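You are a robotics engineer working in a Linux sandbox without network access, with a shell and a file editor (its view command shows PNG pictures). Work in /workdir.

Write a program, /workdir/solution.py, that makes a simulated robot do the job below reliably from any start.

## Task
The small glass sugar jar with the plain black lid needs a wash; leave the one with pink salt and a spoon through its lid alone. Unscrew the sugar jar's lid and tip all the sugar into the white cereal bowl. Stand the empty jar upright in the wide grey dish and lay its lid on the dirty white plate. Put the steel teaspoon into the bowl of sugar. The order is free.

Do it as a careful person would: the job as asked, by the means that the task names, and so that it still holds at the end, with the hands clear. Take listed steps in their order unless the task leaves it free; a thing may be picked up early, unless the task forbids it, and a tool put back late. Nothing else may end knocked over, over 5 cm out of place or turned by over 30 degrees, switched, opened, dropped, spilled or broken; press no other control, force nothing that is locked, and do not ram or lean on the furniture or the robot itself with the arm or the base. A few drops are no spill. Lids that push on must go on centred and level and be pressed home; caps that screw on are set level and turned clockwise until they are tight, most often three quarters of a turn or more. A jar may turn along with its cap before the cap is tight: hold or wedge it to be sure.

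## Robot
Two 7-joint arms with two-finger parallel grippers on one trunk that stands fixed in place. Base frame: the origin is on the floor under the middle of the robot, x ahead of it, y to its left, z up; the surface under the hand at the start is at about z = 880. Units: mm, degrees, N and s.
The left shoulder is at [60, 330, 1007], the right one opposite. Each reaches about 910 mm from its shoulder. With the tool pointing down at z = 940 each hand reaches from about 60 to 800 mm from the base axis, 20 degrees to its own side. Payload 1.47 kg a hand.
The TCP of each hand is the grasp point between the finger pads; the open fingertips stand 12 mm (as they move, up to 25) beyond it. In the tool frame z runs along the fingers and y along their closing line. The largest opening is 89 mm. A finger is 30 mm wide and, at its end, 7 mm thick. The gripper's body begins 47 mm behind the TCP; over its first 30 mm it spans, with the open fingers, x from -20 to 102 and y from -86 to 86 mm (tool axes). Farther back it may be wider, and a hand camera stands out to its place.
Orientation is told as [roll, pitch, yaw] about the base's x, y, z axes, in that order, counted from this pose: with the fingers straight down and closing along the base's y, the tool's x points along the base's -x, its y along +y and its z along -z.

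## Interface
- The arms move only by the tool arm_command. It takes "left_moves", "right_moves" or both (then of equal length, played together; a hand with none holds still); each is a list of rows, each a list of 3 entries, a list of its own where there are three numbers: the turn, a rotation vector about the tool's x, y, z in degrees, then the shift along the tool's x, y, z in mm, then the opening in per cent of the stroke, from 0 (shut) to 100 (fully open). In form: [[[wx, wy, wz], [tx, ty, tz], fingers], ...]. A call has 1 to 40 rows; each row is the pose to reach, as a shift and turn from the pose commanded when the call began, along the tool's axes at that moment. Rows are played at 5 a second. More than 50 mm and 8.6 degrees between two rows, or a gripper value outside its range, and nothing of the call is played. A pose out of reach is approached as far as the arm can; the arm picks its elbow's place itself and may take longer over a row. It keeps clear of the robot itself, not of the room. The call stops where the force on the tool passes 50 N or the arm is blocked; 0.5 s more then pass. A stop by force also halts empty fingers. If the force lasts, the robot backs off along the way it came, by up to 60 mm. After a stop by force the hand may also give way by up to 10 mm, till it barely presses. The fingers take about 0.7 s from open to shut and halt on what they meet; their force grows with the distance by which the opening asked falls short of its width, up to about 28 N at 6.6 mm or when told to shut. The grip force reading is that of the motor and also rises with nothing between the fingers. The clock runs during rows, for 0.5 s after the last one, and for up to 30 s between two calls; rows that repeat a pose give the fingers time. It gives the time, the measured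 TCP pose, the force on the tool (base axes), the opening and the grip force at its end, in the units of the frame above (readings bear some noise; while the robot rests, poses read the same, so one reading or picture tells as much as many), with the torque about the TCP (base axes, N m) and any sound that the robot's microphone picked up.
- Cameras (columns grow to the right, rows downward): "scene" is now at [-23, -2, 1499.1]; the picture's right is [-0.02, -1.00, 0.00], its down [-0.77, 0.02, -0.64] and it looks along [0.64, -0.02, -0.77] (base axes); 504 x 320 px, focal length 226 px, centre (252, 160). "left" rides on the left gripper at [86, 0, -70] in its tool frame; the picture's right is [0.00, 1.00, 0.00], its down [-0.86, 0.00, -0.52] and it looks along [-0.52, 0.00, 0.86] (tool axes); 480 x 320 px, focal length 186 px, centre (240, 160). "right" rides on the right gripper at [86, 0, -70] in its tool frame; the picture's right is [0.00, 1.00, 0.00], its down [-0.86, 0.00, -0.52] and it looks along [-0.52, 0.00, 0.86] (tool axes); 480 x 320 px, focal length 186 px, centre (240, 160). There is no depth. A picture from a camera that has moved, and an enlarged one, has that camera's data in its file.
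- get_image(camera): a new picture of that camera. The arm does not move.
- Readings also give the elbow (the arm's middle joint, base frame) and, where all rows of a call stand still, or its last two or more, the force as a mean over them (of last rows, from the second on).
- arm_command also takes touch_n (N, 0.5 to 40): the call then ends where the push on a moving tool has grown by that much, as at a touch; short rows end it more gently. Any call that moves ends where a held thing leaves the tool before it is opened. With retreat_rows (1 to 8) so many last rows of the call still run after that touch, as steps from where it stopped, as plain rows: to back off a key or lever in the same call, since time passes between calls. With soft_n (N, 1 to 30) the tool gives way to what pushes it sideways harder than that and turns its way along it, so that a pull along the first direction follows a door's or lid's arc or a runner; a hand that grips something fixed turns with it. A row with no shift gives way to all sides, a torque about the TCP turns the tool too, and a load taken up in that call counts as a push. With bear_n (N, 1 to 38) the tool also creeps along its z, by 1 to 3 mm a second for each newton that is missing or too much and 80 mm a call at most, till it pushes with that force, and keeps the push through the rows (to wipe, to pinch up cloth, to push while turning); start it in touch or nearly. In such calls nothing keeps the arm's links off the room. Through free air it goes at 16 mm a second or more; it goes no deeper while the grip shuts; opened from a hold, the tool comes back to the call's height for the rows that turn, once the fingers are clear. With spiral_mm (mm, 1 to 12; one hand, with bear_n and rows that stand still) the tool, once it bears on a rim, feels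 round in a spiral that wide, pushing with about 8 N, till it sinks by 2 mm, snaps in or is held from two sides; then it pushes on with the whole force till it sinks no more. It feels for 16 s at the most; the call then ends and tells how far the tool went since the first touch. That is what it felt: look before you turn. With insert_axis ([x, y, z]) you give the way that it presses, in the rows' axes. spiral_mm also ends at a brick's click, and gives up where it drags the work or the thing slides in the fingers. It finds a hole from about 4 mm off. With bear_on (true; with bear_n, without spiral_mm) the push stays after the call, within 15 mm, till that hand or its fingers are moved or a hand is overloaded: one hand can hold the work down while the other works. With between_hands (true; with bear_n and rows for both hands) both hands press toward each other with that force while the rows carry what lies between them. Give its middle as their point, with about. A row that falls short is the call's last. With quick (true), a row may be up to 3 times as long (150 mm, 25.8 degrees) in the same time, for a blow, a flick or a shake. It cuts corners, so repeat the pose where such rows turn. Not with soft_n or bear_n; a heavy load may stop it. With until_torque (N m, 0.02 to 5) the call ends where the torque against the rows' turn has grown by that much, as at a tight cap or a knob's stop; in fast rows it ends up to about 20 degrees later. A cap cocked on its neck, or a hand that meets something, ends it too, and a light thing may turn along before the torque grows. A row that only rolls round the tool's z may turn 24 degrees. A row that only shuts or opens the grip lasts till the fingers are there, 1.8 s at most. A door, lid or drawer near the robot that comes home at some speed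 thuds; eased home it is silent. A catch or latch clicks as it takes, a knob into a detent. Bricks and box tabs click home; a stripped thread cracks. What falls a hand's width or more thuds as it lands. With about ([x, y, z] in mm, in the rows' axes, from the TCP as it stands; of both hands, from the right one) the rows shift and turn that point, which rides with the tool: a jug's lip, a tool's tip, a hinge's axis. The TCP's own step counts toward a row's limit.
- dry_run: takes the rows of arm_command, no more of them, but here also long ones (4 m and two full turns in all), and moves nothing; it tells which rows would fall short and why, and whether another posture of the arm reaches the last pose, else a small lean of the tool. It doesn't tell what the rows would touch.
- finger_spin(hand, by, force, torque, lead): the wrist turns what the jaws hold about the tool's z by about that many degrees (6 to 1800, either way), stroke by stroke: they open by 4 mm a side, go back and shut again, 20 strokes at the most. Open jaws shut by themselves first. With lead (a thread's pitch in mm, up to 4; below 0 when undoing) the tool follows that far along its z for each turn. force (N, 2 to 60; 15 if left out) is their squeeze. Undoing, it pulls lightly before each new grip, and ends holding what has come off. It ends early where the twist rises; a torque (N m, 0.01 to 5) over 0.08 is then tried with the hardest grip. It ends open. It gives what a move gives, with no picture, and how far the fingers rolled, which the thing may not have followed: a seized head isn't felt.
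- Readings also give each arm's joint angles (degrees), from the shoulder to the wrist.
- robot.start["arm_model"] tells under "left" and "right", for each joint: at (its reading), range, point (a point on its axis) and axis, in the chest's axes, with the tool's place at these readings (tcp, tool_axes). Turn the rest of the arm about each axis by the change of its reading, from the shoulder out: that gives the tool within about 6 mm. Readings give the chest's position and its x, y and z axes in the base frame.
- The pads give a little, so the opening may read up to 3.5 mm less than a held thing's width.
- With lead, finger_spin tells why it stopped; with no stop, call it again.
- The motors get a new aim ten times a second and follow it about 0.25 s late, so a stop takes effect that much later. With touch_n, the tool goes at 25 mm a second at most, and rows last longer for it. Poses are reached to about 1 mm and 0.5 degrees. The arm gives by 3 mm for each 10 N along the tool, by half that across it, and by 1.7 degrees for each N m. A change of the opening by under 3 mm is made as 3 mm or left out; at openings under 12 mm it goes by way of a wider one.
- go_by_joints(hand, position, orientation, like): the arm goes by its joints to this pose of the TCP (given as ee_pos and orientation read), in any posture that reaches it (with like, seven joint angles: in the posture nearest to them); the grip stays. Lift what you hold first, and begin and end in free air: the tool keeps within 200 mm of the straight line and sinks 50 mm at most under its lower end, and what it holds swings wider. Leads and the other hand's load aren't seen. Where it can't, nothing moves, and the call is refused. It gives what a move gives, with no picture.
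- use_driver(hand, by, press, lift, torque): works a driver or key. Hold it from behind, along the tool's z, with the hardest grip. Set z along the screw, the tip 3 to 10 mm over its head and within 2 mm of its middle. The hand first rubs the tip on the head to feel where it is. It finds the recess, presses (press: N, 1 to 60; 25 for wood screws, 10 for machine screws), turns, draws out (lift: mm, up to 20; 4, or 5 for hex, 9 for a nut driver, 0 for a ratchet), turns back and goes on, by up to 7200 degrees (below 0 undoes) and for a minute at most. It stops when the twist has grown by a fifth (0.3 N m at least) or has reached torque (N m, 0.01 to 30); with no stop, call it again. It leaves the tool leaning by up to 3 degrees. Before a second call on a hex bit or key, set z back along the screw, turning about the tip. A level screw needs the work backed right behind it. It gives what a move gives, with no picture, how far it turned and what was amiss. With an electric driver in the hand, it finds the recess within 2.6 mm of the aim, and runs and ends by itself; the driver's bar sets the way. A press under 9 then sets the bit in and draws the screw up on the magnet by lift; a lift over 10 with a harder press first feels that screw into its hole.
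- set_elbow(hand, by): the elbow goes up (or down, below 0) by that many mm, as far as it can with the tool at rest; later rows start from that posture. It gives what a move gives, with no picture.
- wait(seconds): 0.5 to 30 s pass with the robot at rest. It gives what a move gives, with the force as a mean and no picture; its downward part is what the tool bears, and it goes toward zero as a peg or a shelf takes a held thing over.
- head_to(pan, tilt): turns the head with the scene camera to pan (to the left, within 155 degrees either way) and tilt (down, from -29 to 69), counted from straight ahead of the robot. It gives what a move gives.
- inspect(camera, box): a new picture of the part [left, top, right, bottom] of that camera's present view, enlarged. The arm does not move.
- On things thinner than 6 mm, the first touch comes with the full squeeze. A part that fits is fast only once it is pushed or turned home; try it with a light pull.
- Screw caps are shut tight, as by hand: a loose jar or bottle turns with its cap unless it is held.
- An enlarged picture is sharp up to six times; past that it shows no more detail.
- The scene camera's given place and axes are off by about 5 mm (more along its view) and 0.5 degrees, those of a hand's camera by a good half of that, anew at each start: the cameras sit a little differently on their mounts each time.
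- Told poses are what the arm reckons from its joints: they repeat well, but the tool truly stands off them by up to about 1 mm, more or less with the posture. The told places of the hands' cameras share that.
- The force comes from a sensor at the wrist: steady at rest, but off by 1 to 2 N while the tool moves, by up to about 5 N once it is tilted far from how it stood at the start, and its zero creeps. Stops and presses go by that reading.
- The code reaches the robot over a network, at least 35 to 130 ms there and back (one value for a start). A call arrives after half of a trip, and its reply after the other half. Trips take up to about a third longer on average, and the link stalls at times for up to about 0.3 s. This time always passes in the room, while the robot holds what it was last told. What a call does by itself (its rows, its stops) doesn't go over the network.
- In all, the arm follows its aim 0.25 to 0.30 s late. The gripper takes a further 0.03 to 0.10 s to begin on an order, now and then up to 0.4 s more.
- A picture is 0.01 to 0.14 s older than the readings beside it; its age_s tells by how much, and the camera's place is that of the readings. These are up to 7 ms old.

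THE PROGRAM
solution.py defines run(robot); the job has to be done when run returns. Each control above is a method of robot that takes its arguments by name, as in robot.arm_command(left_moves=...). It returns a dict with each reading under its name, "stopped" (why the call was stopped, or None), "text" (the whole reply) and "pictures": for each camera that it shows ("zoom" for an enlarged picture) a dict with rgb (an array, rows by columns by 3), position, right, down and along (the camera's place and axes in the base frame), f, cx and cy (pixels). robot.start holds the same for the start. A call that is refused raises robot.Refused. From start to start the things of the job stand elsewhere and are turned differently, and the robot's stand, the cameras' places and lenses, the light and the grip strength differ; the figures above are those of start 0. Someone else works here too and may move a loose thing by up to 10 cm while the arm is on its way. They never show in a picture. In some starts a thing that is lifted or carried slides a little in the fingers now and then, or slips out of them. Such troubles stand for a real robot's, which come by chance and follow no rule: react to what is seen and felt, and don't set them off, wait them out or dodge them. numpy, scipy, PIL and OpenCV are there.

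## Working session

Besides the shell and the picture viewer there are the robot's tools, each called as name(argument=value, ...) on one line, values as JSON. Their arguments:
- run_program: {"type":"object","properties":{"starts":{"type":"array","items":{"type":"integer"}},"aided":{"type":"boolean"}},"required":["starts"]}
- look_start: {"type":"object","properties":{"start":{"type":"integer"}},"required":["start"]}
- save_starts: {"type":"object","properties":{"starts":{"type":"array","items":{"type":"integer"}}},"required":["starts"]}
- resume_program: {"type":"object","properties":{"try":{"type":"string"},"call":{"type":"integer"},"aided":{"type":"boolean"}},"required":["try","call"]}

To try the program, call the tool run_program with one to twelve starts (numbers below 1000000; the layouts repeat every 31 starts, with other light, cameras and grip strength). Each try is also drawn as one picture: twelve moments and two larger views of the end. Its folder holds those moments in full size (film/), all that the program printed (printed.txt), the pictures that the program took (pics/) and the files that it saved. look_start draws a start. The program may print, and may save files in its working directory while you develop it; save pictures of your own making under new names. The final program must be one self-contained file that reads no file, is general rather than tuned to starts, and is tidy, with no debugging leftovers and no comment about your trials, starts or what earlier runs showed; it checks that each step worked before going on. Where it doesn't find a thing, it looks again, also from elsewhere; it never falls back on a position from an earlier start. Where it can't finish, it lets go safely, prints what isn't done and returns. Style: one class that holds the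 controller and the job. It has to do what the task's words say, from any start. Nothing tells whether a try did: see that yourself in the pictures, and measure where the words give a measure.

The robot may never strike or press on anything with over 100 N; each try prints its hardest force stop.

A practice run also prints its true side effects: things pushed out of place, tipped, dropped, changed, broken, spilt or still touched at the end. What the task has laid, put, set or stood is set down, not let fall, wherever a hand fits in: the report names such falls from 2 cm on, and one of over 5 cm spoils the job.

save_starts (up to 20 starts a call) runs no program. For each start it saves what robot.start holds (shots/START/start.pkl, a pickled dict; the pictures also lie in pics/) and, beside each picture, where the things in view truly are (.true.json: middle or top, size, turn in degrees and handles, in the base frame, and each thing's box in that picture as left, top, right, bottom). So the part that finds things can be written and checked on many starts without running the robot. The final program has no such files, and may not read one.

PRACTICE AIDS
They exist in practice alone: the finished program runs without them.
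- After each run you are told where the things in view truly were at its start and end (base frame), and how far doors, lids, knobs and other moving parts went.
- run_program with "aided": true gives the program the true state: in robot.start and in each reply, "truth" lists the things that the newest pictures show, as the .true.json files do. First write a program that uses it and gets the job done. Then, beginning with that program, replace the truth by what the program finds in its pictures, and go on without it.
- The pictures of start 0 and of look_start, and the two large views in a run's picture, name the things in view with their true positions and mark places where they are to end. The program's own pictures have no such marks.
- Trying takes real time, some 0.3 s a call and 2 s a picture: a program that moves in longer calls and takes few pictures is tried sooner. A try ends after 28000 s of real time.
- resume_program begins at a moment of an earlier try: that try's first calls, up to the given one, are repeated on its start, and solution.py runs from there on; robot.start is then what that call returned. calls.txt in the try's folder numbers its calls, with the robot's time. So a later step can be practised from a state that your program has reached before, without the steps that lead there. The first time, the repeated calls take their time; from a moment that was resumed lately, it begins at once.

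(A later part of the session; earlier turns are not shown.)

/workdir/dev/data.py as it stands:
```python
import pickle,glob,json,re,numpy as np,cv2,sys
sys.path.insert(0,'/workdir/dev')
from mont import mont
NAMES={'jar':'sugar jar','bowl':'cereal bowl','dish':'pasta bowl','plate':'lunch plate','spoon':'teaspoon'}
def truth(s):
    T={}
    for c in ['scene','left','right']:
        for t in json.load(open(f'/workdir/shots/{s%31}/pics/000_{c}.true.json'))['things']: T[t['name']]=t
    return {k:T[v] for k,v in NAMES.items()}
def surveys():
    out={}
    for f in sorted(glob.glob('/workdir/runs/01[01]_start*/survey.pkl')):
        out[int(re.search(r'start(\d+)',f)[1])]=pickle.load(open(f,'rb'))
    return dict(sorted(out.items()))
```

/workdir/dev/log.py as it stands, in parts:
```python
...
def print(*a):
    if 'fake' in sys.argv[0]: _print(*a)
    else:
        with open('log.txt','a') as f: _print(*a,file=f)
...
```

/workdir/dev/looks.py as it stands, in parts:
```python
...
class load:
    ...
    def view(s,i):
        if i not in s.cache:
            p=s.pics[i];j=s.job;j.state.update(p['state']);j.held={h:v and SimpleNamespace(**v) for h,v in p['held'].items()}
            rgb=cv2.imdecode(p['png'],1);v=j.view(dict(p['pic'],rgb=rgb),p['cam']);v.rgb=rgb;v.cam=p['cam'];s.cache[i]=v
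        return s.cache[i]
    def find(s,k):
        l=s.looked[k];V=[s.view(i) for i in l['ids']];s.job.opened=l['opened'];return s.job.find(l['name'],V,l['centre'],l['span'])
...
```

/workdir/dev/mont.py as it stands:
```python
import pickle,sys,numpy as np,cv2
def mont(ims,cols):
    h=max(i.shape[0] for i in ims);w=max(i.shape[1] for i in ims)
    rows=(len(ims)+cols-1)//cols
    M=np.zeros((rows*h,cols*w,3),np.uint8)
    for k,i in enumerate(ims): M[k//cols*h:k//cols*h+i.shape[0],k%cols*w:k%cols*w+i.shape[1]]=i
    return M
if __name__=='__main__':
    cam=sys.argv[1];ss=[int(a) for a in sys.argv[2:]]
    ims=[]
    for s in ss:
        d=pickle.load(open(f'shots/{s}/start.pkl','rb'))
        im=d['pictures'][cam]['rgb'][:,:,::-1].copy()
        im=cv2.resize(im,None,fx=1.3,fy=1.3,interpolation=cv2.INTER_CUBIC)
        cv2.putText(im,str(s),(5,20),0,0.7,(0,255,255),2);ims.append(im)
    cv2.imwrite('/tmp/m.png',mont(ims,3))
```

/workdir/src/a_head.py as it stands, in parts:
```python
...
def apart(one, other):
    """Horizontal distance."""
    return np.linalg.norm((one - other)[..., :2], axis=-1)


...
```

```bash
cd /workdir && cat src/e_job.py
```

```text
    # ------------------------------------------------------------------ plans

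    def toward(self, hand, place):
        return bearing(place - self.arms[hand].points[0])

    def jar_load(self, grip):
        """The jar as it lies in the hand: its axis and its balls, in tool axes."""
        axis = facing(0.0, grip[0])[2]
        foot = along(JAR_DEPTH) - grip[1] * axis
        edge = foot + 9 * axis + 25 * level(np.arange(0, 360, 45)) @ facing(0.0, grip[0])
        balls = np.r_[np.c_[foot + along([40, 80], axis), [36] * 2], np.c_[edge, [10] * 8]]
        return SimpleNamespace(name="jar", grip=grip, axis=axis, width=JAR_WIDTH, balls=balls)

    def lid_load(self, width):
        return SimpleNamespace(name="lid", width=width, balls=np.c_[24 * level(np.arange(0, 360, 60)) + along(10), [12] * 6])

    def plan_side(self, hand, grip, foot, placing=False, favour=None, near=None):
        """Plan to take the jar from the side at foot(), or to stand it there."""
        def script(heading, back):
            tool = facing(heading, grip[0])
            tcp = foot() + along(grip[1]) - JAR_DEPTH * tool[..., 2]
            poses = [(tcp - along(back, level(heading)) + along(110), tool), (tcp, tool), (tcp + along(LIFT), tool)]
            cost = ((back - 60) / 40) ** 2 + (0 if favour is None else ((heading - favour) / 60) ** 4)
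            return poses[::-1] if placing else poses, cost

        ahead = self.toward(hand, foot())
        ranges = [(ahead - 85, ahead + 85), (10, 80)]
        if placing:
            return self.plan(hand, script, ranges, ("jar", "counter", "dish"), near=near, load=self.jar_load(grip))
        return self.plan(hand, script, ranges, ("jar",), near=near)

    def plan_twist(self, hand, hold):
        """Plan the strokes on the lid, with the camera turned away from the holding hand."""
        def script(first, span, back):
            last, top = np.minimum(first + span, 50), self.at["jar"] + along(LID_TOP + 0 * first)
            begin, end = facing(hold.values[0] + first, 90), facing(hold.values[0] + last, 90)
            above = top + along(100) - along(back, level(self.toward(hand, self.at["jar"])))
            poses = [(above, begin), (top + along(35), begin), (top, begin), (top, end), (top + along(40), end)]
            return poses, ((100 - last + first) / 18) ** 2 + (back / 30) ** 2

        return self.plan(hand, script, [(-50, 0), (50, 110), (0, 70)], touch=("jar",), partner=hold.keys[1])

    def plan_lid(self, hand, placing=False, **scene):
        """Plan to take the loose lid from above, or to lay it on the plate."""
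        def script(heading, lean, short):
            tool = facing(heading, 90 - lean)
            tcp = place() - along(short, level(ahead))
            poses = [(tcp + along(100) - along(30, level(ahead)), tool), (tcp + along(LIFT), tool), (tcp, tool)]
            return [poses[1], poses[2], poses[1], poses[0]] if placing else poses, (lean / 5) ** 2 + (short / 8) ** 2

        def place():
            return self.at["plate"] + along(SHAPES["plate"][3] + LID_GRIP) if placing else self.at["lid"] + along(LID_GRIP + 2)

        ahead = self.toward(hand, place())
        return self.plan(hand, script, [(ahead - 150, ahead + 150), (-14, 14), (0, 20 * placing)],
                         ("counter", "plate", "lid"), load=self.lid_load(JAR_WIDTH) if placing else None, **scene)

    def plan_pour(self, hand, **scene):
        """Plan to roll the jar over the bowl till it stands on its head."""
        load = self.jar_load(HIGH_GRIP)
        mouth = along(JAR_DEPTH) + (JAR_HEIGHT - HIGH_GRIP[1]) * load.axis

        def script(heading, way, last_pitch, drift, lift):
            poses = []
            for roll, height in ((0, 200), (50, 175), (90, 152), (112, 142), (134, 146), (156, 152), (178, 152)):
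                pitch = HIGH_GRIP[0] + (last_pitch - HIGH_GRIP[0]) * max(0, roll / 90 - 1)
                tool = facing(heading + drift * roll / 180, pitch, np.where(way < 0, -roll, roll))
                place = self.at["bowl"] + along(height + lift * roll / 180) - 28 * (tool @ load.axis) * (1, 1, 0)
                poses.append((place - tool @ mouth, tool))
            return poses, ((last_pitch + 4) / 5) ** 2 + (drift / 25) ** 2 + (lift / 15) ** 2

        ahead = self.toward(hand, self.at["bowl"])
        return self.plan(hand, script, [(ahead - 85, ahead + 85), (-1, 1), (-8, 12), (-40, 40), (0, 30)],
                         opening=JAR_WIDTH, load=load, **scene)

    def plan_pinch(self, hand, flip):
        """Plan to pinch the spoon's handle, the camera over its head (flip 0) or its end (180)."""
        def script(lean, sway):
            heading = self.spoon_heading + flip
            tool = turn(along(sway, level(heading))) @ facing(heading, 90 - lean)
            tip = self.at["spoon"] - SPOON_GRIP * level(self.spoon_heading)
            rise = 1 + 16 * np.abs(tool[..., 2, 0]) + 10 * np.abs(tool[..., 2, 1])
            tcp = tip + along(rise) - 25 * tool[..., 2]
            poses = [(tcp - 40 * tool[..., 2] + along(50), tool), (tcp, tool), (tcp + along(LIFT), tool)]
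            return poses, (lean / 10) ** 2 + (sway / 4) ** 2

        return self.plan(hand, script, [(-40, 40), (-10, 10)], opening=SPOON_OPENING, touch=("counter",))

    def spoon_load(self, pinch):
        """The spoon as it lies in the hand: its axes, its head and its balls, in tool axes."""
        tcp, tool = pinch.poses()[1]
        points = (self.at["spoon"] + along(5) + along([50, 0, -60], level(self.spoon_heading)) - tcp) @ tool
        return SimpleNamespace(name="spoon", axes=tool.T @ turn(along(self.spoon_heading)), head=points[0],
                               width=2.0, balls=np.c_[points, [14] * 3])

    def plan_dip(self, hand, load, **scene):
        """Plan to lower the spoon, head first, till it lies in the sugar and leans on the rim."""
        def script(heading, slope):
            tool = turn(along(heading)) @ turn(along(slope, np.array([0, 1, 0]))) @ load.axes.T
            tcp = self.at["bowl"] + along(SHAPES["bowl"][3] + 12) + 10 * level(heading) - tool @ load.head
            poses = [(tcp + along(70), tool), (tcp, tool), (tcp - 50 * tool[..., 2] + along(60), tool)]
            return poses, ((slope - 38) / 5) ** 2

        return self.plan(hand, script, [(-180, 180), (35, 50)], ("counter", "bowl"), SPOON_OPENING, load=load, **scene)

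    def plan_unscrewing(self, foot):
        """The best way to share holding and twisting between the hands, were the jar at foot."""
        options, kept = [], self.at["jar"]
        self.at["jar"] = foot
        for holder in sorted(HANDS, key=lambda hand: -apart(self.at["plate"], self.arms[hand].points[0])):
            turner = OTHER[holder]
            hold = self.plan_side(holder, LOW_GRIP, lambda: self.at["jar"], favour=self.toward(turner, foot))
            twist = self.plan_twist(turner, hold)
            lay = self.plan_lid(turner, placing=True, near=twist.keys[-1], partner=hold.keys[1])
            options.append(SimpleNamespace(hold=hold, cost=max(hold.cost, twist.cost, lay.cost)))
            if options[-1].cost < GOOD:
                break
        self.at["jar"] = kept
        return cheapest(options)

    def plan_carry(self, goal, grips):
        """The best hand and grip to carry the jar to goal()."""
        options = []
        for grip in grips:
            for hand in HANDS:
                take = self.plan_side(hand, grip, lambda: self.at["jar"])
                put = self.plan_side(hand, grip, goal, placing=True, near=take.keys[-1])
                options.append(SimpleNamespace(hand=hand, grip=grip, cost=max(take.cost, put.cost)))
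            if cheapest(options).cost < GOOD:
                break
        return cheapest(options)

    def free_spots(self):
        """Bare places between the things on the counter, those handiest for both arms first."""
        spots = self.spots
        gaps = [apart(spots, place) - SHAPES[name][1] for name, place in self.at.items() if name in SHAPES and name != "jar"]
        gap = np.min(gaps + [self.room(spots + along(10))], 0)
        reach = np.array([apart(spots, self.arms[hand].points[0]) for hand in HANDS])
        cost = np.sum(((reach - 530) / 70) ** 2, 0) + (np.maximum(0, 140 - gap) / 25) ** 2
        chosen = []
        for spot in spots[np.argsort(cost)][gap[np.argsort(cost)] > 60]:
            if len(chosen) < 5 and all(apart(spot, other) > 55 for other in chosen):
                chosen.append(spot)
        return chosen

    # ------------------------------------------------------------------ handling

    def approach(self, name, planner):
        """Go to a plan's first pose and look again; plan anew if the thing is no longer there."""
        for _ in range(6):
            plan = planner()
            if plan.cost > BEARABLE:
                raise RuntimeError(f"the {plan.hand} hand has no safe way to the {name or 'jar'}")
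            self.travel(plan.hand, plan.first)
            if not self.in_reach(plan.hand, plan.way() + plan.poses()):
                self.refused.append((plan.hand, plan.keys[-1]))
                continue
            self.move(plan.hand, *(plan.way()[1:] or plan.poses()[:1]), step=25)
            if name is None or self.look_again(name) < MOVED:
                return plan
        raise RuntimeError(f"the {plan.hand} hand did not get to the {name or 'jar'}")

    def close_in(self, name, plan, index, short=0.0):
        """Go to a plan's key pose, or so far short over it, in stages, keeping an eye on the thing."""
        for _ in range(6):
            tcp, tool = plan.poses()[index]
            stages = between(self.aim[plan.hand], (tcp + along(short), tool), 45, 30)
            self.move(plan.hand, stages[0])
            if self.look_again(name, [plan.hand]) > MOVED:
                raise RuntimeError(f"the {name} was moved")
            if len(stages) == 1:
                break
        return plan.poses()

    def alone(self, plan):
        """Get the other arm out of a plan's way."""
        self.park(OTHER[plan.hand])
        return plan

    def hold_jar(self, hand, grip, **wishes):
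        """Close a hand round the standing jar."""
        self.release(hand)
        plan = self.approach("jar", lambda: self.plan_side(hand, grip, lambda: self.at["jar"], **wishes))
        self.move(hand, self.close_in("jar", plan, 1)[1])
        self.grip(hand, "jar", JAR_WIDTH - 6, JAR_WIDTH + 5)
        self.centre_jar(hand)
        return plan

    def centre_jar(self, hand):
        """The jar stands midway between the fingers that are shut on it."""
        tcp, tool = self.pose(hand)
        self.at["jar"][:2] += ((tcp - self.at["jar"]) @ tool[:, 1]) * tool[:2, 1]

    def lift_jar(self, hand, grip):
        plan = self.hold_jar(hand, grip)
        above = plan.poses()[2]
        self.held[hand], self.came_from = self.jar_load(grip), self.at.pop("jar")
        self.move(hand, above)

    def set_down(self, hand, pose):
        """Lower what a hand holds to about this pose, till it touches."""
        self.move(hand, (pose[0] + along(LIFT), pose[1]))
        return self.move(hand, (pose[0] - along(12), pose[1]), step=4, touch=3.5)

    def stand_jar(self, hand, name, foot):
        grip = self.held[hand].grip
        plan = self.approach(name, lambda: self.plan_side(hand, grip, foot, placing=True))
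        _, down, away = plan.poses()
        if not self.set_down(hand, down):
            raise RuntimeError("the jar found nothing to stand on")
        self.release(hand)
        self.at["jar"] = foot().copy()
        self.move(hand, away)

    def dish_floor(self):
        return self.at["dish"] + along(SHAPES["dish"][3])

    def carry_jar(self, carry, name, foot):
        self.park(OTHER[carry.hand])
        self.lift_jar(carry.hand, carry.grip)
        self.stand_jar(carry.hand, name, foot)

    def bring_jar_near(self):
        """Give a plan for unscrewing, first moving the jar if both hands cannot work on it where it is."""
        best = self.plan_unscrewing(self.at["jar"])
        if best.cost < 1.5 * GOOD:
            return best
        move = None
        for spot in self.free_spots():
            there = self.plan_unscrewing(spot)
            if there.cost < best.cost - 5:
                carry = self.plan_carry(spot.copy, CARRY_GRIPS)
                if carry.cost < min(best.cost, BEARABLE):
                    best, move = there, (carry, None, spot.copy)
            if best.cost < GOOD:
                break
        if move:
            self.carry_jar(*move)
        return best

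    # ------------------------------------------------------------------ steps of the job

    def unscrew(self):
        shared = self.bring_jar_near()
        holder = shared.hold.hand
        turner = OTHER[holder]
        self.park(turner)
        hold = self.hold_jar(holder, LOW_GRIP, favour=self.toward(turner, self.at["jar"]), near=shared.hold.first)
        hold.keys[1] = self.joints(holder)
        twist = self.approach(None, lambda: self.plan_twist(turner, hold))
        self.move(turner, twist.poses()[1])
        self.look_again("jar", [turner])
        self.centre_jar(holder)
        _, near, (top, begin), (_, end), away = twist.poses()
        rise = THREAD_PITCH * turn_between(begin, end)[2] / 360
        self.move(turner, near)
        at_rest = self.force(turner)[2]
        for stroke in range(12):
            grip = top + along(min(stroke * rise, 3))
            self.move(turner, (grip, begin), step=20, angle=20)
            width = self.grip(turner, "lid", JAR_WIDTH - 4, JAR_WIDTH + 7)
            self.move(turner, (grip + along(rise), end), angle=8)
            if self.comes_off(turner, at_rest):
                break
            self.release(turner)
        else:
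            raise RuntimeError("the lid did not come off")
        self.held[turner] = self.lid_load(width)
        self.opened = True
        self.move(turner, away, step=10)
        self.lay_lid(turner)
        self.release(holder)
        self.move(holder, hold.poses()[0])

    def comes_off(self, hand, at_rest):
        """Pull lightly at the lid, a little at a time; ease off again if it holds."""
        start = self.aim[hand]
        for _ in range(4):
            self.shift(hand, along(4))
            if at_rest - self.force(hand)[2] > 3:
                self.move(hand, start)
                return False
        return True

    def lay_lid(self, hand):
        _, down, *away = self.approach("plate", lambda: self.plan_lid(hand, placing=True)).poses()
        if not self.set_down(hand, down):
            raise RuntimeError("the lid found nothing to lie on")
        self.release(hand)
        self.at["lid"] = down[0] - along(LID_GRIP)
        self.move(hand, *away)
        self.park(hand)

    def fetch_lid(self):
        def best_grip():
            options = [self.plan_lid(hand) for hand in HANDS]
            for take in options:
                take.cost = max(take.cost, self.plan_lid(take.hand, placing=True, near=take.keys[1]).cost)
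            return self.alone(cheapest(options))

        plan = self.approach("lid", best_grip)
        hand = plan.hand
        self.release(hand)
        _, above, down = self.close_in("lid", plan, 1)
        self.move(hand, above, down)
        self.held[hand] = self.lid_load(self.grip(hand, "lid", JAR_WIDTH - 4, JAR_WIDTH + 7))
        del self.at["lid"]
        self.move(hand, above)

    def fetch_open_jar(self):
        options = []
        for hand in HANDS:
            take = self.plan_side(hand, HIGH_GRIP, lambda: self.at["jar"])
            tip = self.plan_pour(hand, near=take.keys[-1])
            put = self.plan_side(hand, HIGH_GRIP, self.dish_floor, placing=True, near=tip.keys[0])
            options.append(SimpleNamespace(hand=hand, cost=max(take.cost, tip.cost) + min(put.cost, 2 * GOOD) / 3))
        self.lift_jar(self.alone(cheapest(options)).hand, HIGH_GRIP)

    def pour(self, hand):
        plan = self.approach("bowl", lambda: self.plan_pour(hand))
        poses = plan.poses()
        self.move(hand, *poses[:3])
        if self.look_again("bowl") > MOVED:
            return self.move(hand, *poses[1::-1])
        poses = plan.poses()
        self.move(hand, *poses[2:], angle=3)
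        self.shake(hand)
        self.move(hand, *poses[-2::-1])
        self.poured = True

    def put_jar_down(self, hand):
        if self.poured and self.plan_side(hand, self.held[hand].grip, self.dish_floor, placing=True).cost < 2 * GOOD:
            self.stand_jar(hand, "dish", self.dish_floor)
        else:
            self.stand_jar(hand, None, (self.free_spots() + [self.came_from])[0].copy)

    def shake(self, hand):
        tcp, tool = self.aim[hand]
        self.move(hand, *[(tcp + along(12), tool), (tcp, tool)] * 3, (tcp, tool), (tcp, tool))

    def put_jar_in_dish(self):
        self.carry_jar(self.plan_carry(self.dish_floor, CARRY_GRIPS), "dish", self.dish_floor)

    def fetch_spoon(self):
        def best_pinch():
            options = [self.plan_pinch(hand, flip) for hand in HANDS for flip in (0, 180)]
            for pinch in options:
                if pinch.cost < BEARABLE:
                    dip = self.plan_dip(pinch.hand, self.spoon_load(pinch), near=pinch.keys[-1])
                    pinch.cost = max(pinch.cost, dip.cost)
            return self.alone(cheapest(options))

        for hand in HANDS:
            self.park(hand)
        pinch = self.approach("spoon", best_pinch)
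        hand = pinch.hand
        self.release(hand, SPOON_OPENING)
        _, down, away = self.close_in("spoon", pinch, 1, short=18)
        self.move(hand, (down[0] + along(12), down[1]))
        if self.move(hand, (down[0] - along(4), down[1]), step=3, touch=3):
            self.shift(hand, along(1.5))
        self.grip(hand, "spoon", 1.5, 14)
        self.held[hand] = self.spoon_load(pinch)
        del self.at["spoon"]
        self.move(hand, away)

    def dip_spoon(self, hand):
        above, down, away = self.approach("bowl", lambda: self.plan_dip(hand, self.held[hand])).poses()
        self.move(hand, above, (down[0] + along(20), down[1]))
        self.move(hand, down, step=4, touch=2.5)
        self.release(hand, SPOON_OPENING)
        self.dipped = True
        self.move(hand, away)

    # ------------------------------------------------------------------ the whole job

    def lies_in(self, name, vessel, slack):
        return name in self.at and vessel in self.at and apart(self.at[name], self.at[vessel]) < slack

    def undone(self):
        tasks = {"the lid is not unscrewed": self.opened,
                 "the lid is not on the plate": self.lies_in("lid", "plate", 50),
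                 "the sugar is not in the bowl": self.poured,
                 "the jar is not in the dish": self.poured and self.lies_in("jar", "dish", 40),
                 "the spoon is not in the bowl": self.dipped}
        return [task for task, done in tasks.items() if not done]

    def next_step(self):
        """What to do next, or None if it is time to look round."""
        for hand, held in self.held.items():
            if held:
                with_jar = self.pour if self.opened and not self.poured else self.put_jar_down
                return partial({"lid": self.lay_lid, "spoon": self.dip_spoon, "jar": with_jar}[held.name], hand)
        if not self.opened:
            return self.unscrew
        if not self.lies_in("lid", "plate", 50):
            return self.fetch_lid
        if not self.poured:
            return self.fetch_open_jar
        if not self.lies_in("jar", "dish", 40):
            return self.put_jar_in_dish
        return self.fetch_spoon if "spoon" in self.at else None

    def back_off(self):
        """Open the empty hands and draw them up and away from the counter."""
        for hand in sorted(HANDS, key=lambda hand: self.aim[hand][1][2, 2]):
            tcp, tool = self.aim[hand]
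            if self.held[hand] or tcp[2] > COUNTER + 200:
                continue
            self.release(hand, STROKE if self.state[f"{hand}_width"] > SPOON_OPENING + 5 else SPOON_OPENING)
            with suppress(RuntimeError):
                self.shift(hand, along(50) - 15 * tool[:, 2])
                self.shift(hand, along(40) - 30 * level(self.toward(hand, tcp)))

    def let_go(self, hand):
        """Put down what a hand still holds, without doing more of the job."""
        if self.held[hand].name == "jar":
            return self.stand_jar(hand, None, (self.free_spots() + [self.came_from])[0].copy)
        self.shift(hand, along(COUNTER - self.aim[hand][0][2]), step=5, touch=3)
        self.release(hand, self.state[f"{hand}_width"] + 20)

    def run(self):
        for _ in range(ROUNDS):
            try:
                self.survey()
                if not self.undone():
                    return
                for _ in range(8):
                    step = self.next_step()
                    if step is None:
                        break
                    step()
            except RuntimeError as trouble:
                print(f"Trying again: {trouble}.")
                self.back_off()
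        for hand in HANDS:
            with suppress(RuntimeError):
                if self.held[hand]:
                    self.let_go(hand)
                self.back_off()
                self.park(hand)
        print(f"Not done: {', '.join(self.undone()) or 'the last check'}.")


def run(robot):
    Job(robot).run()
```

```bash
cd /workdir && cat dev/build.py dev/looks.py dev/ev.sh dev/t9.py; ls dev runs | head -80
```

```text
import sys
src=''.join(open(f'/workdir/src/{n}.py').read() for n in('a_head','b_model','c_move','d_see','e_job'))
for x in sys.argv[1:]: src+='\n\n'+open(f'/workdir/dev/{x}.py').read()
open('/workdir/solution.py','w').write(src)
import sys,pickle,glob,time,re;sys.path[:0]=['/workdir','/workdir/dev']
import solution as S
from solution import *
from mont import mont
class load:
    def __init__(s,f):
        d=pickle.load(open(f if f.endswith('.pkl') else f'/workdir/runs/{f}/looks.pkl','rb'));s.__dict__.update(d);s.cache={};s.name=f.replace('/looks.pkl','').split('/')[-1]
        s.job=S.Job(SimpleNamespace(start=dict(d['start'],pictures={})))
    def view(s,i):
        if i not in s.cache:
            p=s.pics[i];j=s.job;j.state.update(p['state']);j.held={h:v and SimpleNamespace(**v) for h,v in p['held'].items()}
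            rgb=cv2.imdecode(p['png'],1);v=j.view(dict(p['pic'],rgb=rgb),p['cam']);v.rgb=rgb;v.cam=p['cam'];s.cache[i]=v
        return s.cache[i]
    def find(s,k):
        l=s.looked[k];V=[s.view(i) for i in l['ids']];s.job.opened=l['opened'];return s.job.find(l['name'],V,l['centre'],l['span'])
def overlay(v):
    im=v.rgb[:,:,::-1].copy();m=(v.layers[...,3]>.5).astype(np.uint8)
    cv2.drawContours(im,cv2.findContours(m,cv2.RETR_LIST,cv2.CHAIN_APPROX_NONE)[0],-1,(0,0,255),1);return im
def ring(im,j,v,name,p,col,heading=0):
    if name=='spoon': X=p+along(8)+along(np.linspace(-70,70,15),level(heading))
    else: X=p+along(LOOKS[name][1])+LOOKS[name][0]*level(np.arange(0,360,10.))
    for u in j.project(v,X):
        if abs(u).max()<5000: cv2.circle(im,tuple(int(x+.5) for x in u),1,col,-1)
if __name__=='__main__':  # looks.py cols run:k run:k ...
    ims=[]
    for a in sys.argv[2:]:
        r,k=a.split(':');L=load(r);l=L.looked[int(k)];f=L.find(int(k));n='open jar' if l['name']=='jar' and l['opened'] else l['name']
        for i in l['ids']:
            v=L.view(i);im=overlay(v);ring(im,L.job,v,n,f.place,(0,255,0),f.heading)
            if l.get('truth'): ring(im,L.job,v,n,np.r_[l['truth']['centre'][:2],f.place[2]],(255,0,255),l['truth']['yaw'])
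            cv2.putText(im,f'{a} {n} {f.score:.2f}',(3,14),0,.5,(0,255,255));ims.append(im)
    cv2.imwrite('/tmp/m.png',mont(ims,int(sys.argv[1])))
#!/bin/bash
# ev.sh RUN : notable lines of each try
for d in $(ls -d /workdir/runs/$1_start* | sort -V); do echo "== ${d##*/}"; grep -E "^!!|Trying|Error|^Not|^Done" $d/log.txt | grep -v "!! key.* so far" | cut -c1-${2:-220}; done
from looks import *
def draw(L,i,h,sc=1.6):
    v=L.view(i);p=L.pics[i];j=L.job;q=np.array(p['state'][h+'_joint angles']);c,r=j.balls(h,q,89);c=c[0]
    im=cv2.resize(v.rgb[:,:,::-1],None,fx=sc,fy=sc,interpolation=cv2.INTER_CUBIC)
    for cc,rr in list(zip(c,r))[:len(ARM_RADII)+len(HAND_BALLS)]:
        d=cc-v.position;D=np.linalg.norm(d)
        if D<rr+20 or d@v.axes[2]<50: continue
        a=np.cross(d,UP);a/=np.linalg.norm(a);b=np.cross(d/D,a);t=np.linspace(0,2*np.pi,40)[:,None]
        X=cc+rr/np.sqrt(1-(rr/D)**2)*(np.cos(t)*a+np.sin(t)*b)
        cv2.polylines(im,[np.clip((j.project(v,X)+.5)*sc,-5e3,5e3).astype(np.int32)],True,(0,0,255),1)
    _,_,P,A=j.forward(h,q)
    for k,col in((5,(255,0,0)),(3,(0,160,0))):
        u=np.clip((j.project(v,P[0,k]+along(np.array([0,100.]),A[0,k]))+.5)*sc,-5e3,5e3).astype(int);cv2.arrowedLine(im,tuple(u[0]),tuple(u[1]),col,2)
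    cv2.putText(im,f'{L.name} {i} {h} {q.round().astype(int)}',(3,14),0,.5,(255,0,255));return im
if __name__=='__main__':
    ims=[]
    for r,k,cam,h in eval(sys.argv[1]):
        L=load(r);i=[i for i in L.looked[k]['ids'] if L.pics[i]['cam']==cam][0];ims.append(draw(L,i,h,1.3))
    cv2.imwrite('/tmp/m.png',mont(ims,3))
dev:
aid.py
base.py
build.py
carve_run.py
cmp.py
data.py
e1.py
e2.py
e3.py
e4.py
e5.py
e6.py
ev.sh
fake.py
kin.py
log.py
looks.py
mont.py
rect.py
summ.py
sv.py
t1.py
t2.py
t3.py
t4.py
t5.py
t6.py
t7.py
t8.py
t9.py
v.py

runs:
003_start0
004_start0
005_start7
006_start7
007_start19
007_start27
008_start19
009_start19
009_start27
010_start101
010_start102
010_start104
010_start105
010_start106
010_start108
010_start93
010_start94
010_start95
010_start96
010_start97
010_start98
011_start112
011_start117
011_start119
011_start120
011_start121
011_start122
011_start123
012_start7
013_start0
013_start1
013_start13
013_start20
013_start27
013_start4
013_start7
013_start9
014_start0
014_start12
014_start2
014_start20
014_start27
014_start3
014_start30
014_start5
015_start13
```

```bash
cd /workdir && cat dev/log.py dev/aid.py; cat dev/fake.py; ls runs/016_start0 runs/016_start0/pics | head -30; cat shots/0/pics/000_scene.true.json | head -c 3500
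```

```text
import time,sys,traceback,pickle
_print=print
def print(*a):
    if 'fake' in sys.argv[0]: _print(*a)
    else:
        with open('log.txt','a') as f: _print(*a,file=f)
def P(*a): print(*[np.round(x,1).tolist() if isinstance(x,(np.ndarray,float,np.floating)) else x for x in a])
def _wrap(name,after):
    f=getattr(Job,name)
    def g(s,*a,**k):
        t=time.process_time();r=f(s,*a,**k);after(s,r,time.process_time()-t,*a,**k);return r
    setattr(Job,name,g)
_wrap('plan',lambda s,r,t,*a,**k:P('      plan',a[1].__qualname__.split('.')[1],a[0],'cost',r.cost,r.values,r.keys[1].round().astype(int),'%.1fs'%t))
_wrap('route',lambda s,r,t,*a,**k:P('      route',a[0],len(r),[int(np.abs(x).max()) for x in np.diff([s.joints(a[0])]+r,axis=0)]))
def _sw(s,r,t,h,g):
    if not r: P('!! swing failed',h,s.joints(h),g,s.state.get('text','')[:0])
_wrap('swing',_sw)
def _mv(s,r,t,h,*a,**k):
    d=s.state;P('   ',d['time_s'],sys._getframe(2).f_code.co_name,h,d[h+'_ee_pos'],'F',d[h+'_ft_force'],'T',d[h+'_ft_torque'],'w',d[h+'_width'],d[h+'_grip_force'],'touch' if r is True else '')
_wrap('move',_mv);_wrap('fingers',_mv)
_wrap('in_reach',lambda s,r,t,h,p: r or P('!! dry run refused',h,s.state['time_s'],[v for k,v in s.robot.dry_run(**s.rows(h,p)).items() if 'short' in k]))
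_wrap('approach',lambda s,r,t,n,p:P('      use',f'{n}/{r.hand[0]}:{r.cost:.0f}',r.values,r.keys[1].round().astype(int)))
SEEN=set();PICS=[];LOOKED=[];REPLIES=[]
def _vw(s,r,t,pic,cam):
    r.id=len(PICS);PICS.append(dict(pic={k:v for k,v in pic.items() if k!='rgb'},png=cv2.imencode('.png',pic['rgb'])[1],cam=cam,state={k:v for k,v in s.state.items() if k.startswith(('left','right','time'))},held={h:v and dict(vars(v)) for h,v in s.held.items()}))
_wrap('view',_vw)
def _fd(s,r,t,name,views,centre,span):
    where='/'.join(f.name for f in traceback.extract_stack() if f.name in('survey','close_in','approach','unscrew','pour','hold_jar','stand_jar','lay_lid','fetch_lid','fetch_spoon','dip_spoon'))
    LOOKED.append(dict(name=name,ids=[v.id for v in views],centre=np.array(centre),span=span,opened=s.opened,where=where,place=r.place,score=r.score,heading=r.heading,at={k:v.copy() for k,v in s.at.items()}))
    P('      find',len(LOOKED)-1,name,where,r.place,r.heading if name=='spoon' else '','score %.2f shown %.2f'%(r.score,r.shown),'off',apart(r.place,centre),'%.1fs'%t)
_wrap('find',_fd)
def _nt(s,r,t,d):
    if d.get('stopped') and 'as much as was asked' not in d['stopped']: P('!! stopped',s.state['time_s'],d['stopped'])
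    for k in d:
        if k not in s.robot.start and k not in('stopped','text','truth') and d[k] and 'mean force' not in k and 'allow' not in k and 'stopped' not in k and (k,str(d[k])) not in SEEN: SEEN.add((k,str(d[k])));P('!! key',s.state['time_s'],k,d[k])
_wrap('note',_nt)
class Spy:
    def __init__(s,r): s.r=r;s.n=0;s.t=time.time()
    def __getattr__(s,k):
        v=getattr(s.r,k)
        if k in('start','Refused'): return v
        def f(**a):
            s.n+=1
            if s.n>1200 or time.time()-s.t>2400: raise SystemError('too long')
            d=v(**a)
            if k in('get_image','inspect'): REPLIES.append({'truth':d.get('truth')})
            return d
        return f
def run(robot):
    job=None
    try: job=Job(Spy(robot));job.run();P('Done',job.state['time_s'])
    except Exception as e:
        print(traceback.format_exc());print('!! CRASH',repr(e));_print('CRASH',repr(e))
    pickle.dump(dict(pics=PICS,looked=LOOKED,start={k:v for k,v in robot.start.items() if k!='pictures'},clutter=job and job.clutter is not None and job.clutter.sum(0).astype(np.uint8)),open('looks.pkl','wb'))
import pickle
NAMES={'jar':'sugar jar','bowl':'cereal bowl','dish':'pasta bowl','plate':'lunch plate','spoon':'teaspoon','lid':'sugar jar lid'}
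def _truth(s,d):
    tr=d.get('truth') or []
    T=s.__dict__.setdefault('T',{})
    for t in (tr['things'] if isinstance(tr,dict) else tr):
        o=T.get(t['name']);T[t['name']]=t
        n={v:k for k,v in NAMES.items()}.get(t['name'])
        if o and n and n in s.at and apart(np.array(o['centre']),np.array(t['centre']))>8 and apart(s.at[n],np.array(t['centre']))>12:
            P('!! MOVED',n,o['centre'],t['centre'],t.get('tilt'),'t',s.state['time_s'],'hand dist before',[round(np.linalg.norm(p-o['centre'])) for p in s.__dict__.get('lastp',[])],'after',[round(np.linalg.norm(s.pose(h)[0]-o['centre'])) for h in HANDS],[f.name for f in traceback.extract_stack()[-7:-2]])
    s.lastp=[s.pose(h)[0] for h in HANDS]
    return T
_note0=Job.note
def note(s,d):
    _note0(s,d);_truth(s,d)
    for h in HANDS:
        if s.held[h] and 'time_s' in d and NAMES[s.held[h].name] in [t['name'] for t in d.get('truth') or []]:
            t=s.T[NAMES[s.held[h].name]];p,R=s.pose(h);P('        inhand',s.held[h].name,(np.array(t['centre'])-p)@R,t.get('tilt'),s.state[h+'_width'])
    return d
Job.note=note
_find=Job.find
def find(s,name,views,centre,span):
    f=_find(s,name,views,centre,span)
    if 'T' not in s.__dict__: _truth(s,s.robot.start)
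    for r in REPLIES: _truth(s,r)
    REPLIES.clear()
    t=s.T.get(NAMES[name]);LOOKED[-1]['truth']=t
    if t:
        c=np.array(t['centre'],float);e=apart(f.place,c);dh=(f.heading-t['yaw']+180)%360-180 if name=='spoon' else 0
        bad=f.score<FOUND+.05 or e>12 or abs(dh)>10
        P('!! poor' if bad else '        true',name,'err',(f.place-c)[:2],dh,'score %.2f shown %.2f'%(f.score,f.shown),len(LOOKED)-1,LOOKED[-1]['where'])
        if bad and TRUST: f.place=np.r_[c[:2],f.place[2]];f.heading=t['yaw'];f.score=1
    return f
Job.find=find
TRUST=True
"""kinematic stand-in for checking the planner offline"""
import sys,pickle,json,io,contextlib,time,traceback;sys.path[:0]=['/workdir','/workdir/dev']
import numpy as np
import solution as S
from types import SimpleNamespace as NS
from data import truth,NAMES
class Fake:
    class Refused(Exception): pass
    def __init__(s,n):
        s.n=n;s.start=pickle.load(open(f'/workdir/shots/{n}/start.pkl','rb'));s.T=truth(n);s.start['truth']=list(s.T.values())
        s.j=S.Job(s);s.q={h:s.j.joints(h) for h in S.HANDS};s.aim=dict(s.j.aim);s.w={h:89 for h in S.HANDS};s.t=0;s.k=0
    def rep(s,stop=None):
        d={'stopped':stop,'time_s':round(s.t,1)}
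        for h in S.HANDS:
            p,R=[x[0] for x in s.j.forward(h,s.q[h])[:2]]
            d.update({h+'_ee_pos':p.round(1).tolist(),h+'_orientation':S.Rotation.from_matrix(R@S.TOOL_DOWN).as_euler('xyz',degrees=True).tolist(),h+'_joint angles':s.q[h].tolist(),h+'_width':s.w[h],h+'_ft_force':[0,0,0]})
        return d
    def go_by_joints(s,hand,position,orientation,like):
        s.t+=.8+np.abs(s.q[hand]-like).max()/45;s.q[hand]=np.array(like);s.aim[hand]=tuple(x[0] for x in s.j.forward(hand,like)[:2]);return s.rep()
    def dry_run(s,**k): return {}
    def head_to(s,**k): return s.rep()
    def arm_command(s,touch_n=None,**k):
        (h,rows),=k.items();h=h[:-6];p0,R0=s.aim[h]
        for w,t,g in rows:
            s.aim[h]=(p0+R0@t,R0@S.turn(np.array(w,float)));s.q[h]=s.j.inverse(h,s.q[h][None],s.aim[h],4)[0];s.t+=.2
            s.w[h]=g*.89 if g else (6 if s.w[h]<40 else 66)
        s.t+=.6
        return s.rep('touch' if touch_n else None)
def snap(j,*a): return None
def find(j,name,views,centre,span):
    t=j.robot.T.get(name);p=j.at[name] if name in j.at else np.array(t['centre'][:2]+[880.])
    return NS(score=1,place=p.copy(),heading=t['yaw'] if t else 0,doubt=3,shown=1)
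_mc=S.Job.map_clutter
def map_clutter(j,views):
    import glob,cv2
    fs=[f for f in sorted(glob.glob('/workdir/runs/*/looks.pkl')) if int(f.split('_start')[1].split('/')[0])%31==j.robot.n%31]
    if not fs: return _mc(j,j.first_views)
    from looks import load
    L=load(fs[-1]);ids=L.looked[0]['ids'];_mc(j,[L.view(i) for i in range(max(ids)+2)])
S.Job.snap=snap;S.Job.find=find;S.Job.map_clutter=map_clutter
if __name__=='__main__':
    for n in map(int,sys.argv[1:]):
        r=Fake(n);buf=io.StringIO();t=time.time();err=''
        with contextlib.redirect_stdout(buf):
            try: r.job=S.Job(r);r.job.run()
            except Exception as e: err=repr(e);traceback.print_exc(file=buf)
        open(f'/tmp/fake{n}.txt','w').write(buf.getvalue())
        L=buf.getvalue().split('\n');used=[]
        for i,l in enumerate(L):
            if l.strip().startswith('plan'): last=l.split()
            if l.strip().startswith('use'): used.append(l.split()[1])
            if 'Trying' in l: used.append(l)
        print(n,'cpu %.0f'%(time.time()-t),'t %.0f'%r.t,err,' '.join(used),flush=True)
runs/016_start0:
calls.txt
film
film.png
log.txt
looks.pkl
pics
printed.txt
solution.py

runs/016_start0/pics:
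000_left.json
000_left.png
000_right.json
000_right.png
000_scene.json
000_scene.png
010_scene.json
010_scene.png
011_zoom.json
011_zoom.png
012_left.json
012_left.png
013_right.json
013_right.png
018_left.json
018_left.png
026_right.json
026_right.png
031_scene.json
{"time_s": 0.0, "things": [{"name": "sugar jar", "centre": [351.0, -84.0, 932.0], "size": [66.0, 66.0, 105.0], "yaw": 153.0, "tilt": 0, "foot_top_z": [880.0, 985.0], "box": [263, 177, 287, 200]}, {"name": "cereal bowl", "centre": [371.0, 103.0, 914.0], "size": [150.0, 148.0, 68.0], "yaw": -64.0, "tilt": 0, "foot_top_z": [880.0, 948.0], "box": [186, 156, 237, 200]}, {"name": "pasta bowl", "centre": [388.0, -315.0, 902.0], "size": [230.0, 226.0, 45.0], "yaw": -170.0, "tilt": 0, "foot_top_z": [880.0, 925.0], "box": [310, 145, 387, 205]}, {"name": "sugar jar lid", "centre": [351.0, -84.0, 981.0], "size": [68.0, 68.0, 20.0], "yaw": 153.0, "tilt": 0, "foot_top_z": [971.0, 991.0], "box": [264, 162, 289, 185]}, {"name": "lunch plate", "centre": [601.0, 284.0, 890.0], "size": [200.0, 197.0, 20.0], "yaw": -6.0, "tilt": 0, "foot_top_z": [880.0, 900.0], "box": [142, 116, 197, 154]}, {"name": "teaspoon", "centre": [697.0, -52.0, 887.0], "size": [140.0, 29.0, 14.0], "yaw": 115.0, "tilt": 0, "foot_top_z": [880.0, 894.0], "handles": [[705.0, -70.0, 887.0]], "box": [243, 114, 273, 124]}]}
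```

```bash
cd /workdir/dev && cat > allk.py <<'E'
"""allk.py RUNGLOB name [where-substring] : re-run find on stored looks"""
from looks import *
import collections
def items(g,name,where=''):
    for f in sorted(glob.glob(f'/workdir/runs/{g}/looks.pkl')):
        L=load(f)
        for k,l in enumerate(L.looked):
            n='open jar' if l['name']=='jar' and l['opened'] else l['name']
            if n==name and where in l['where'] and l.get('truth'): yield L,k,l
if __name__=='__main__':
    G=collections.defaultdict(list)
    for L,k,l in items(*sys.argv[1:]):
        f=L.find(k);c=np.array(l['truth']['centre'],float);e=apart(f.place,c);dh=(f.heading-l['truth']['yaw']+180)%360-180
        d=np.linalg.norm(L.view(l['ids'][-1]).position-c)
        G[l['where']].append(f"{L.name[9:]}:{k} d{d:.0f} s{f.score:.2f}/{f.shown:.1f} e{e:.0f}"+(f' h{dh:.0f}' if l['name']=='spoon' else ''))
    for w,v in G.items(): print(w,' | '.join(v))
E
cd /workdir && python dev/build.py && cd dev && time python allk.py '016_*' 'open jar'
```

```text
hold_jar/approach 0:10 d257 s0.52/1.0 e10 | 10:10 d261 s0.49/1.3 e7 | 11:10 d259 s0.57/1.1 e14 | 14:10 d262 s0.50/1.6 e111 | 15:10 d262 s0.46/1.5 e7 | 20:35 d261 s0.40/2.5 e6 | 27:10 d879 s0.41/3.0 e131 | 3:14 d262 s0.46/1.4 e5 | 6:10 d256 s0.51/1.0 e9 | 7:10 d260 s0.41/1.9 e120 | 8:14 d261 s0.47/1.5 e105 | 9:14 d262 s0.44/1.5 e12
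hold_jar/close_in 0:11 d218 s0.42/1.0 e9 | 0:12 d178 s0.44/1.0 e8 | 0:13 d136 s0.39/0.6 e122 | 10:11 d220 s0.45/1.0 e7 | 10:12 d178 s0.45/1.0 e7 | 10:13 d137 s0.39/0.6 e120 | 11:11 d218 s0.47/1.0 e11 | 11:12 d177 s0.47/1.0 e10 | 11:13 d136 s0.36/0.6 e149 | 14:11 d220 s0.45/1.0 e11 | 14:12 d179 s0.43/1.0 e113 | 14:13 d137 s0.47/0.6 e89 | 15:11 d220 s0.44/1.0 e6 | 15:12 d179 s0.45/1.0 e6 | 15:13 d138 s0.41/0.6 e111 | 20:36 d220 s0.39/1.0 e7 | 20:37 d179 s0.44/1.0 e7 | 20:38 d137 s0.39/0.6 e110 | 27:11 d219 s0.41/1.0 e10 | 27:12 d177 s0.49/1.0 e125 | 27:13 d136 s0.39/0.6 e146 | 3:15 d220 s0.44/1.0 e4 | 3:16 d178 s0.45/1.0 e4 | 3:17 d137 s0.43/0.6 e126 | 6:11 d216 s0.47/1.0 e9 | 6:12 d177 s0.43/1.0 e9 | 6:13 d136 s0.37/0.6 e117 | 7:11 d218 s0.53/1.0 e111 | 7:12 d177 s0.49/1.0 e99 | 7:13 d136 s0.49/0.6 e88 | 8:15 d219 s0.45/1.0 e7 | 8:16 d178 s0.48/1.0 e7 | 8:17 d140 s0.46/0.6 e102 | 9:15 d221 s0.43/1.0 e12 | 9:16 d178 s0.42/1.0 e11 | 9:17 d138 s0.42/0.6 e135
survey 0:20 d537 s0.43/2.5 e6 | 0:30 d537 s0.40/2.0 e34 | 10:20 d579 s0.53/3.0 e7 | 10:30 d580 s0.52/3.0 e5 | 11:20 d540 s0.58/2.3 e24 | 11:30 d540 s0.52/2.1 e24 | 14:20 d514 s0.43/2.8 e4 | 14:29 d514 s0.52/2.4 e42 | 14:39 d514 s0.51/2.3 e42 | 15:20 d546 s0.47/3.0 e19 | 15:30 d546 s0.42/2.7 e24 | 20:45 d525 s0.55/3.0 e8 | 20:55 d525 s0.50/2.0 e16 | 27:20 d803 s0.36/3.0 e24 | 27:31 d803 s0.34/3.0 e25 | 3:24 d557 s0.52/2.0 e21 | 3:34 d557 s0.52/2.7 e19 | 6:20 d542 s0.48/3.0 e6 | 6:30 d541 s0.49/3.0 e7 | 7:20 d569 s0.50/3.0 e8 | 7:29 d569 s0.51/3.0 e7 | 7:39 d569 s0.51/3.0 e6 | 8:24 d530 s0.41/2.1 e8 | 8:34 d530 s0.40/1.1 e47 | 9:24 d550 s0.36/1.3 e32 | 9:34 d550 s0.34/1.1 e59
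real	0m4.584s
user	0m4.521s
sys	0m0.195s
```

```bash
cd /workdir/dev && python looks.py 4 016_start0:10 016_start0:11 016_start0:12 016_start0:13 016_start7:10 016_start7:11 016_start7:12 016_start7:13
```

```text
(no output)
```

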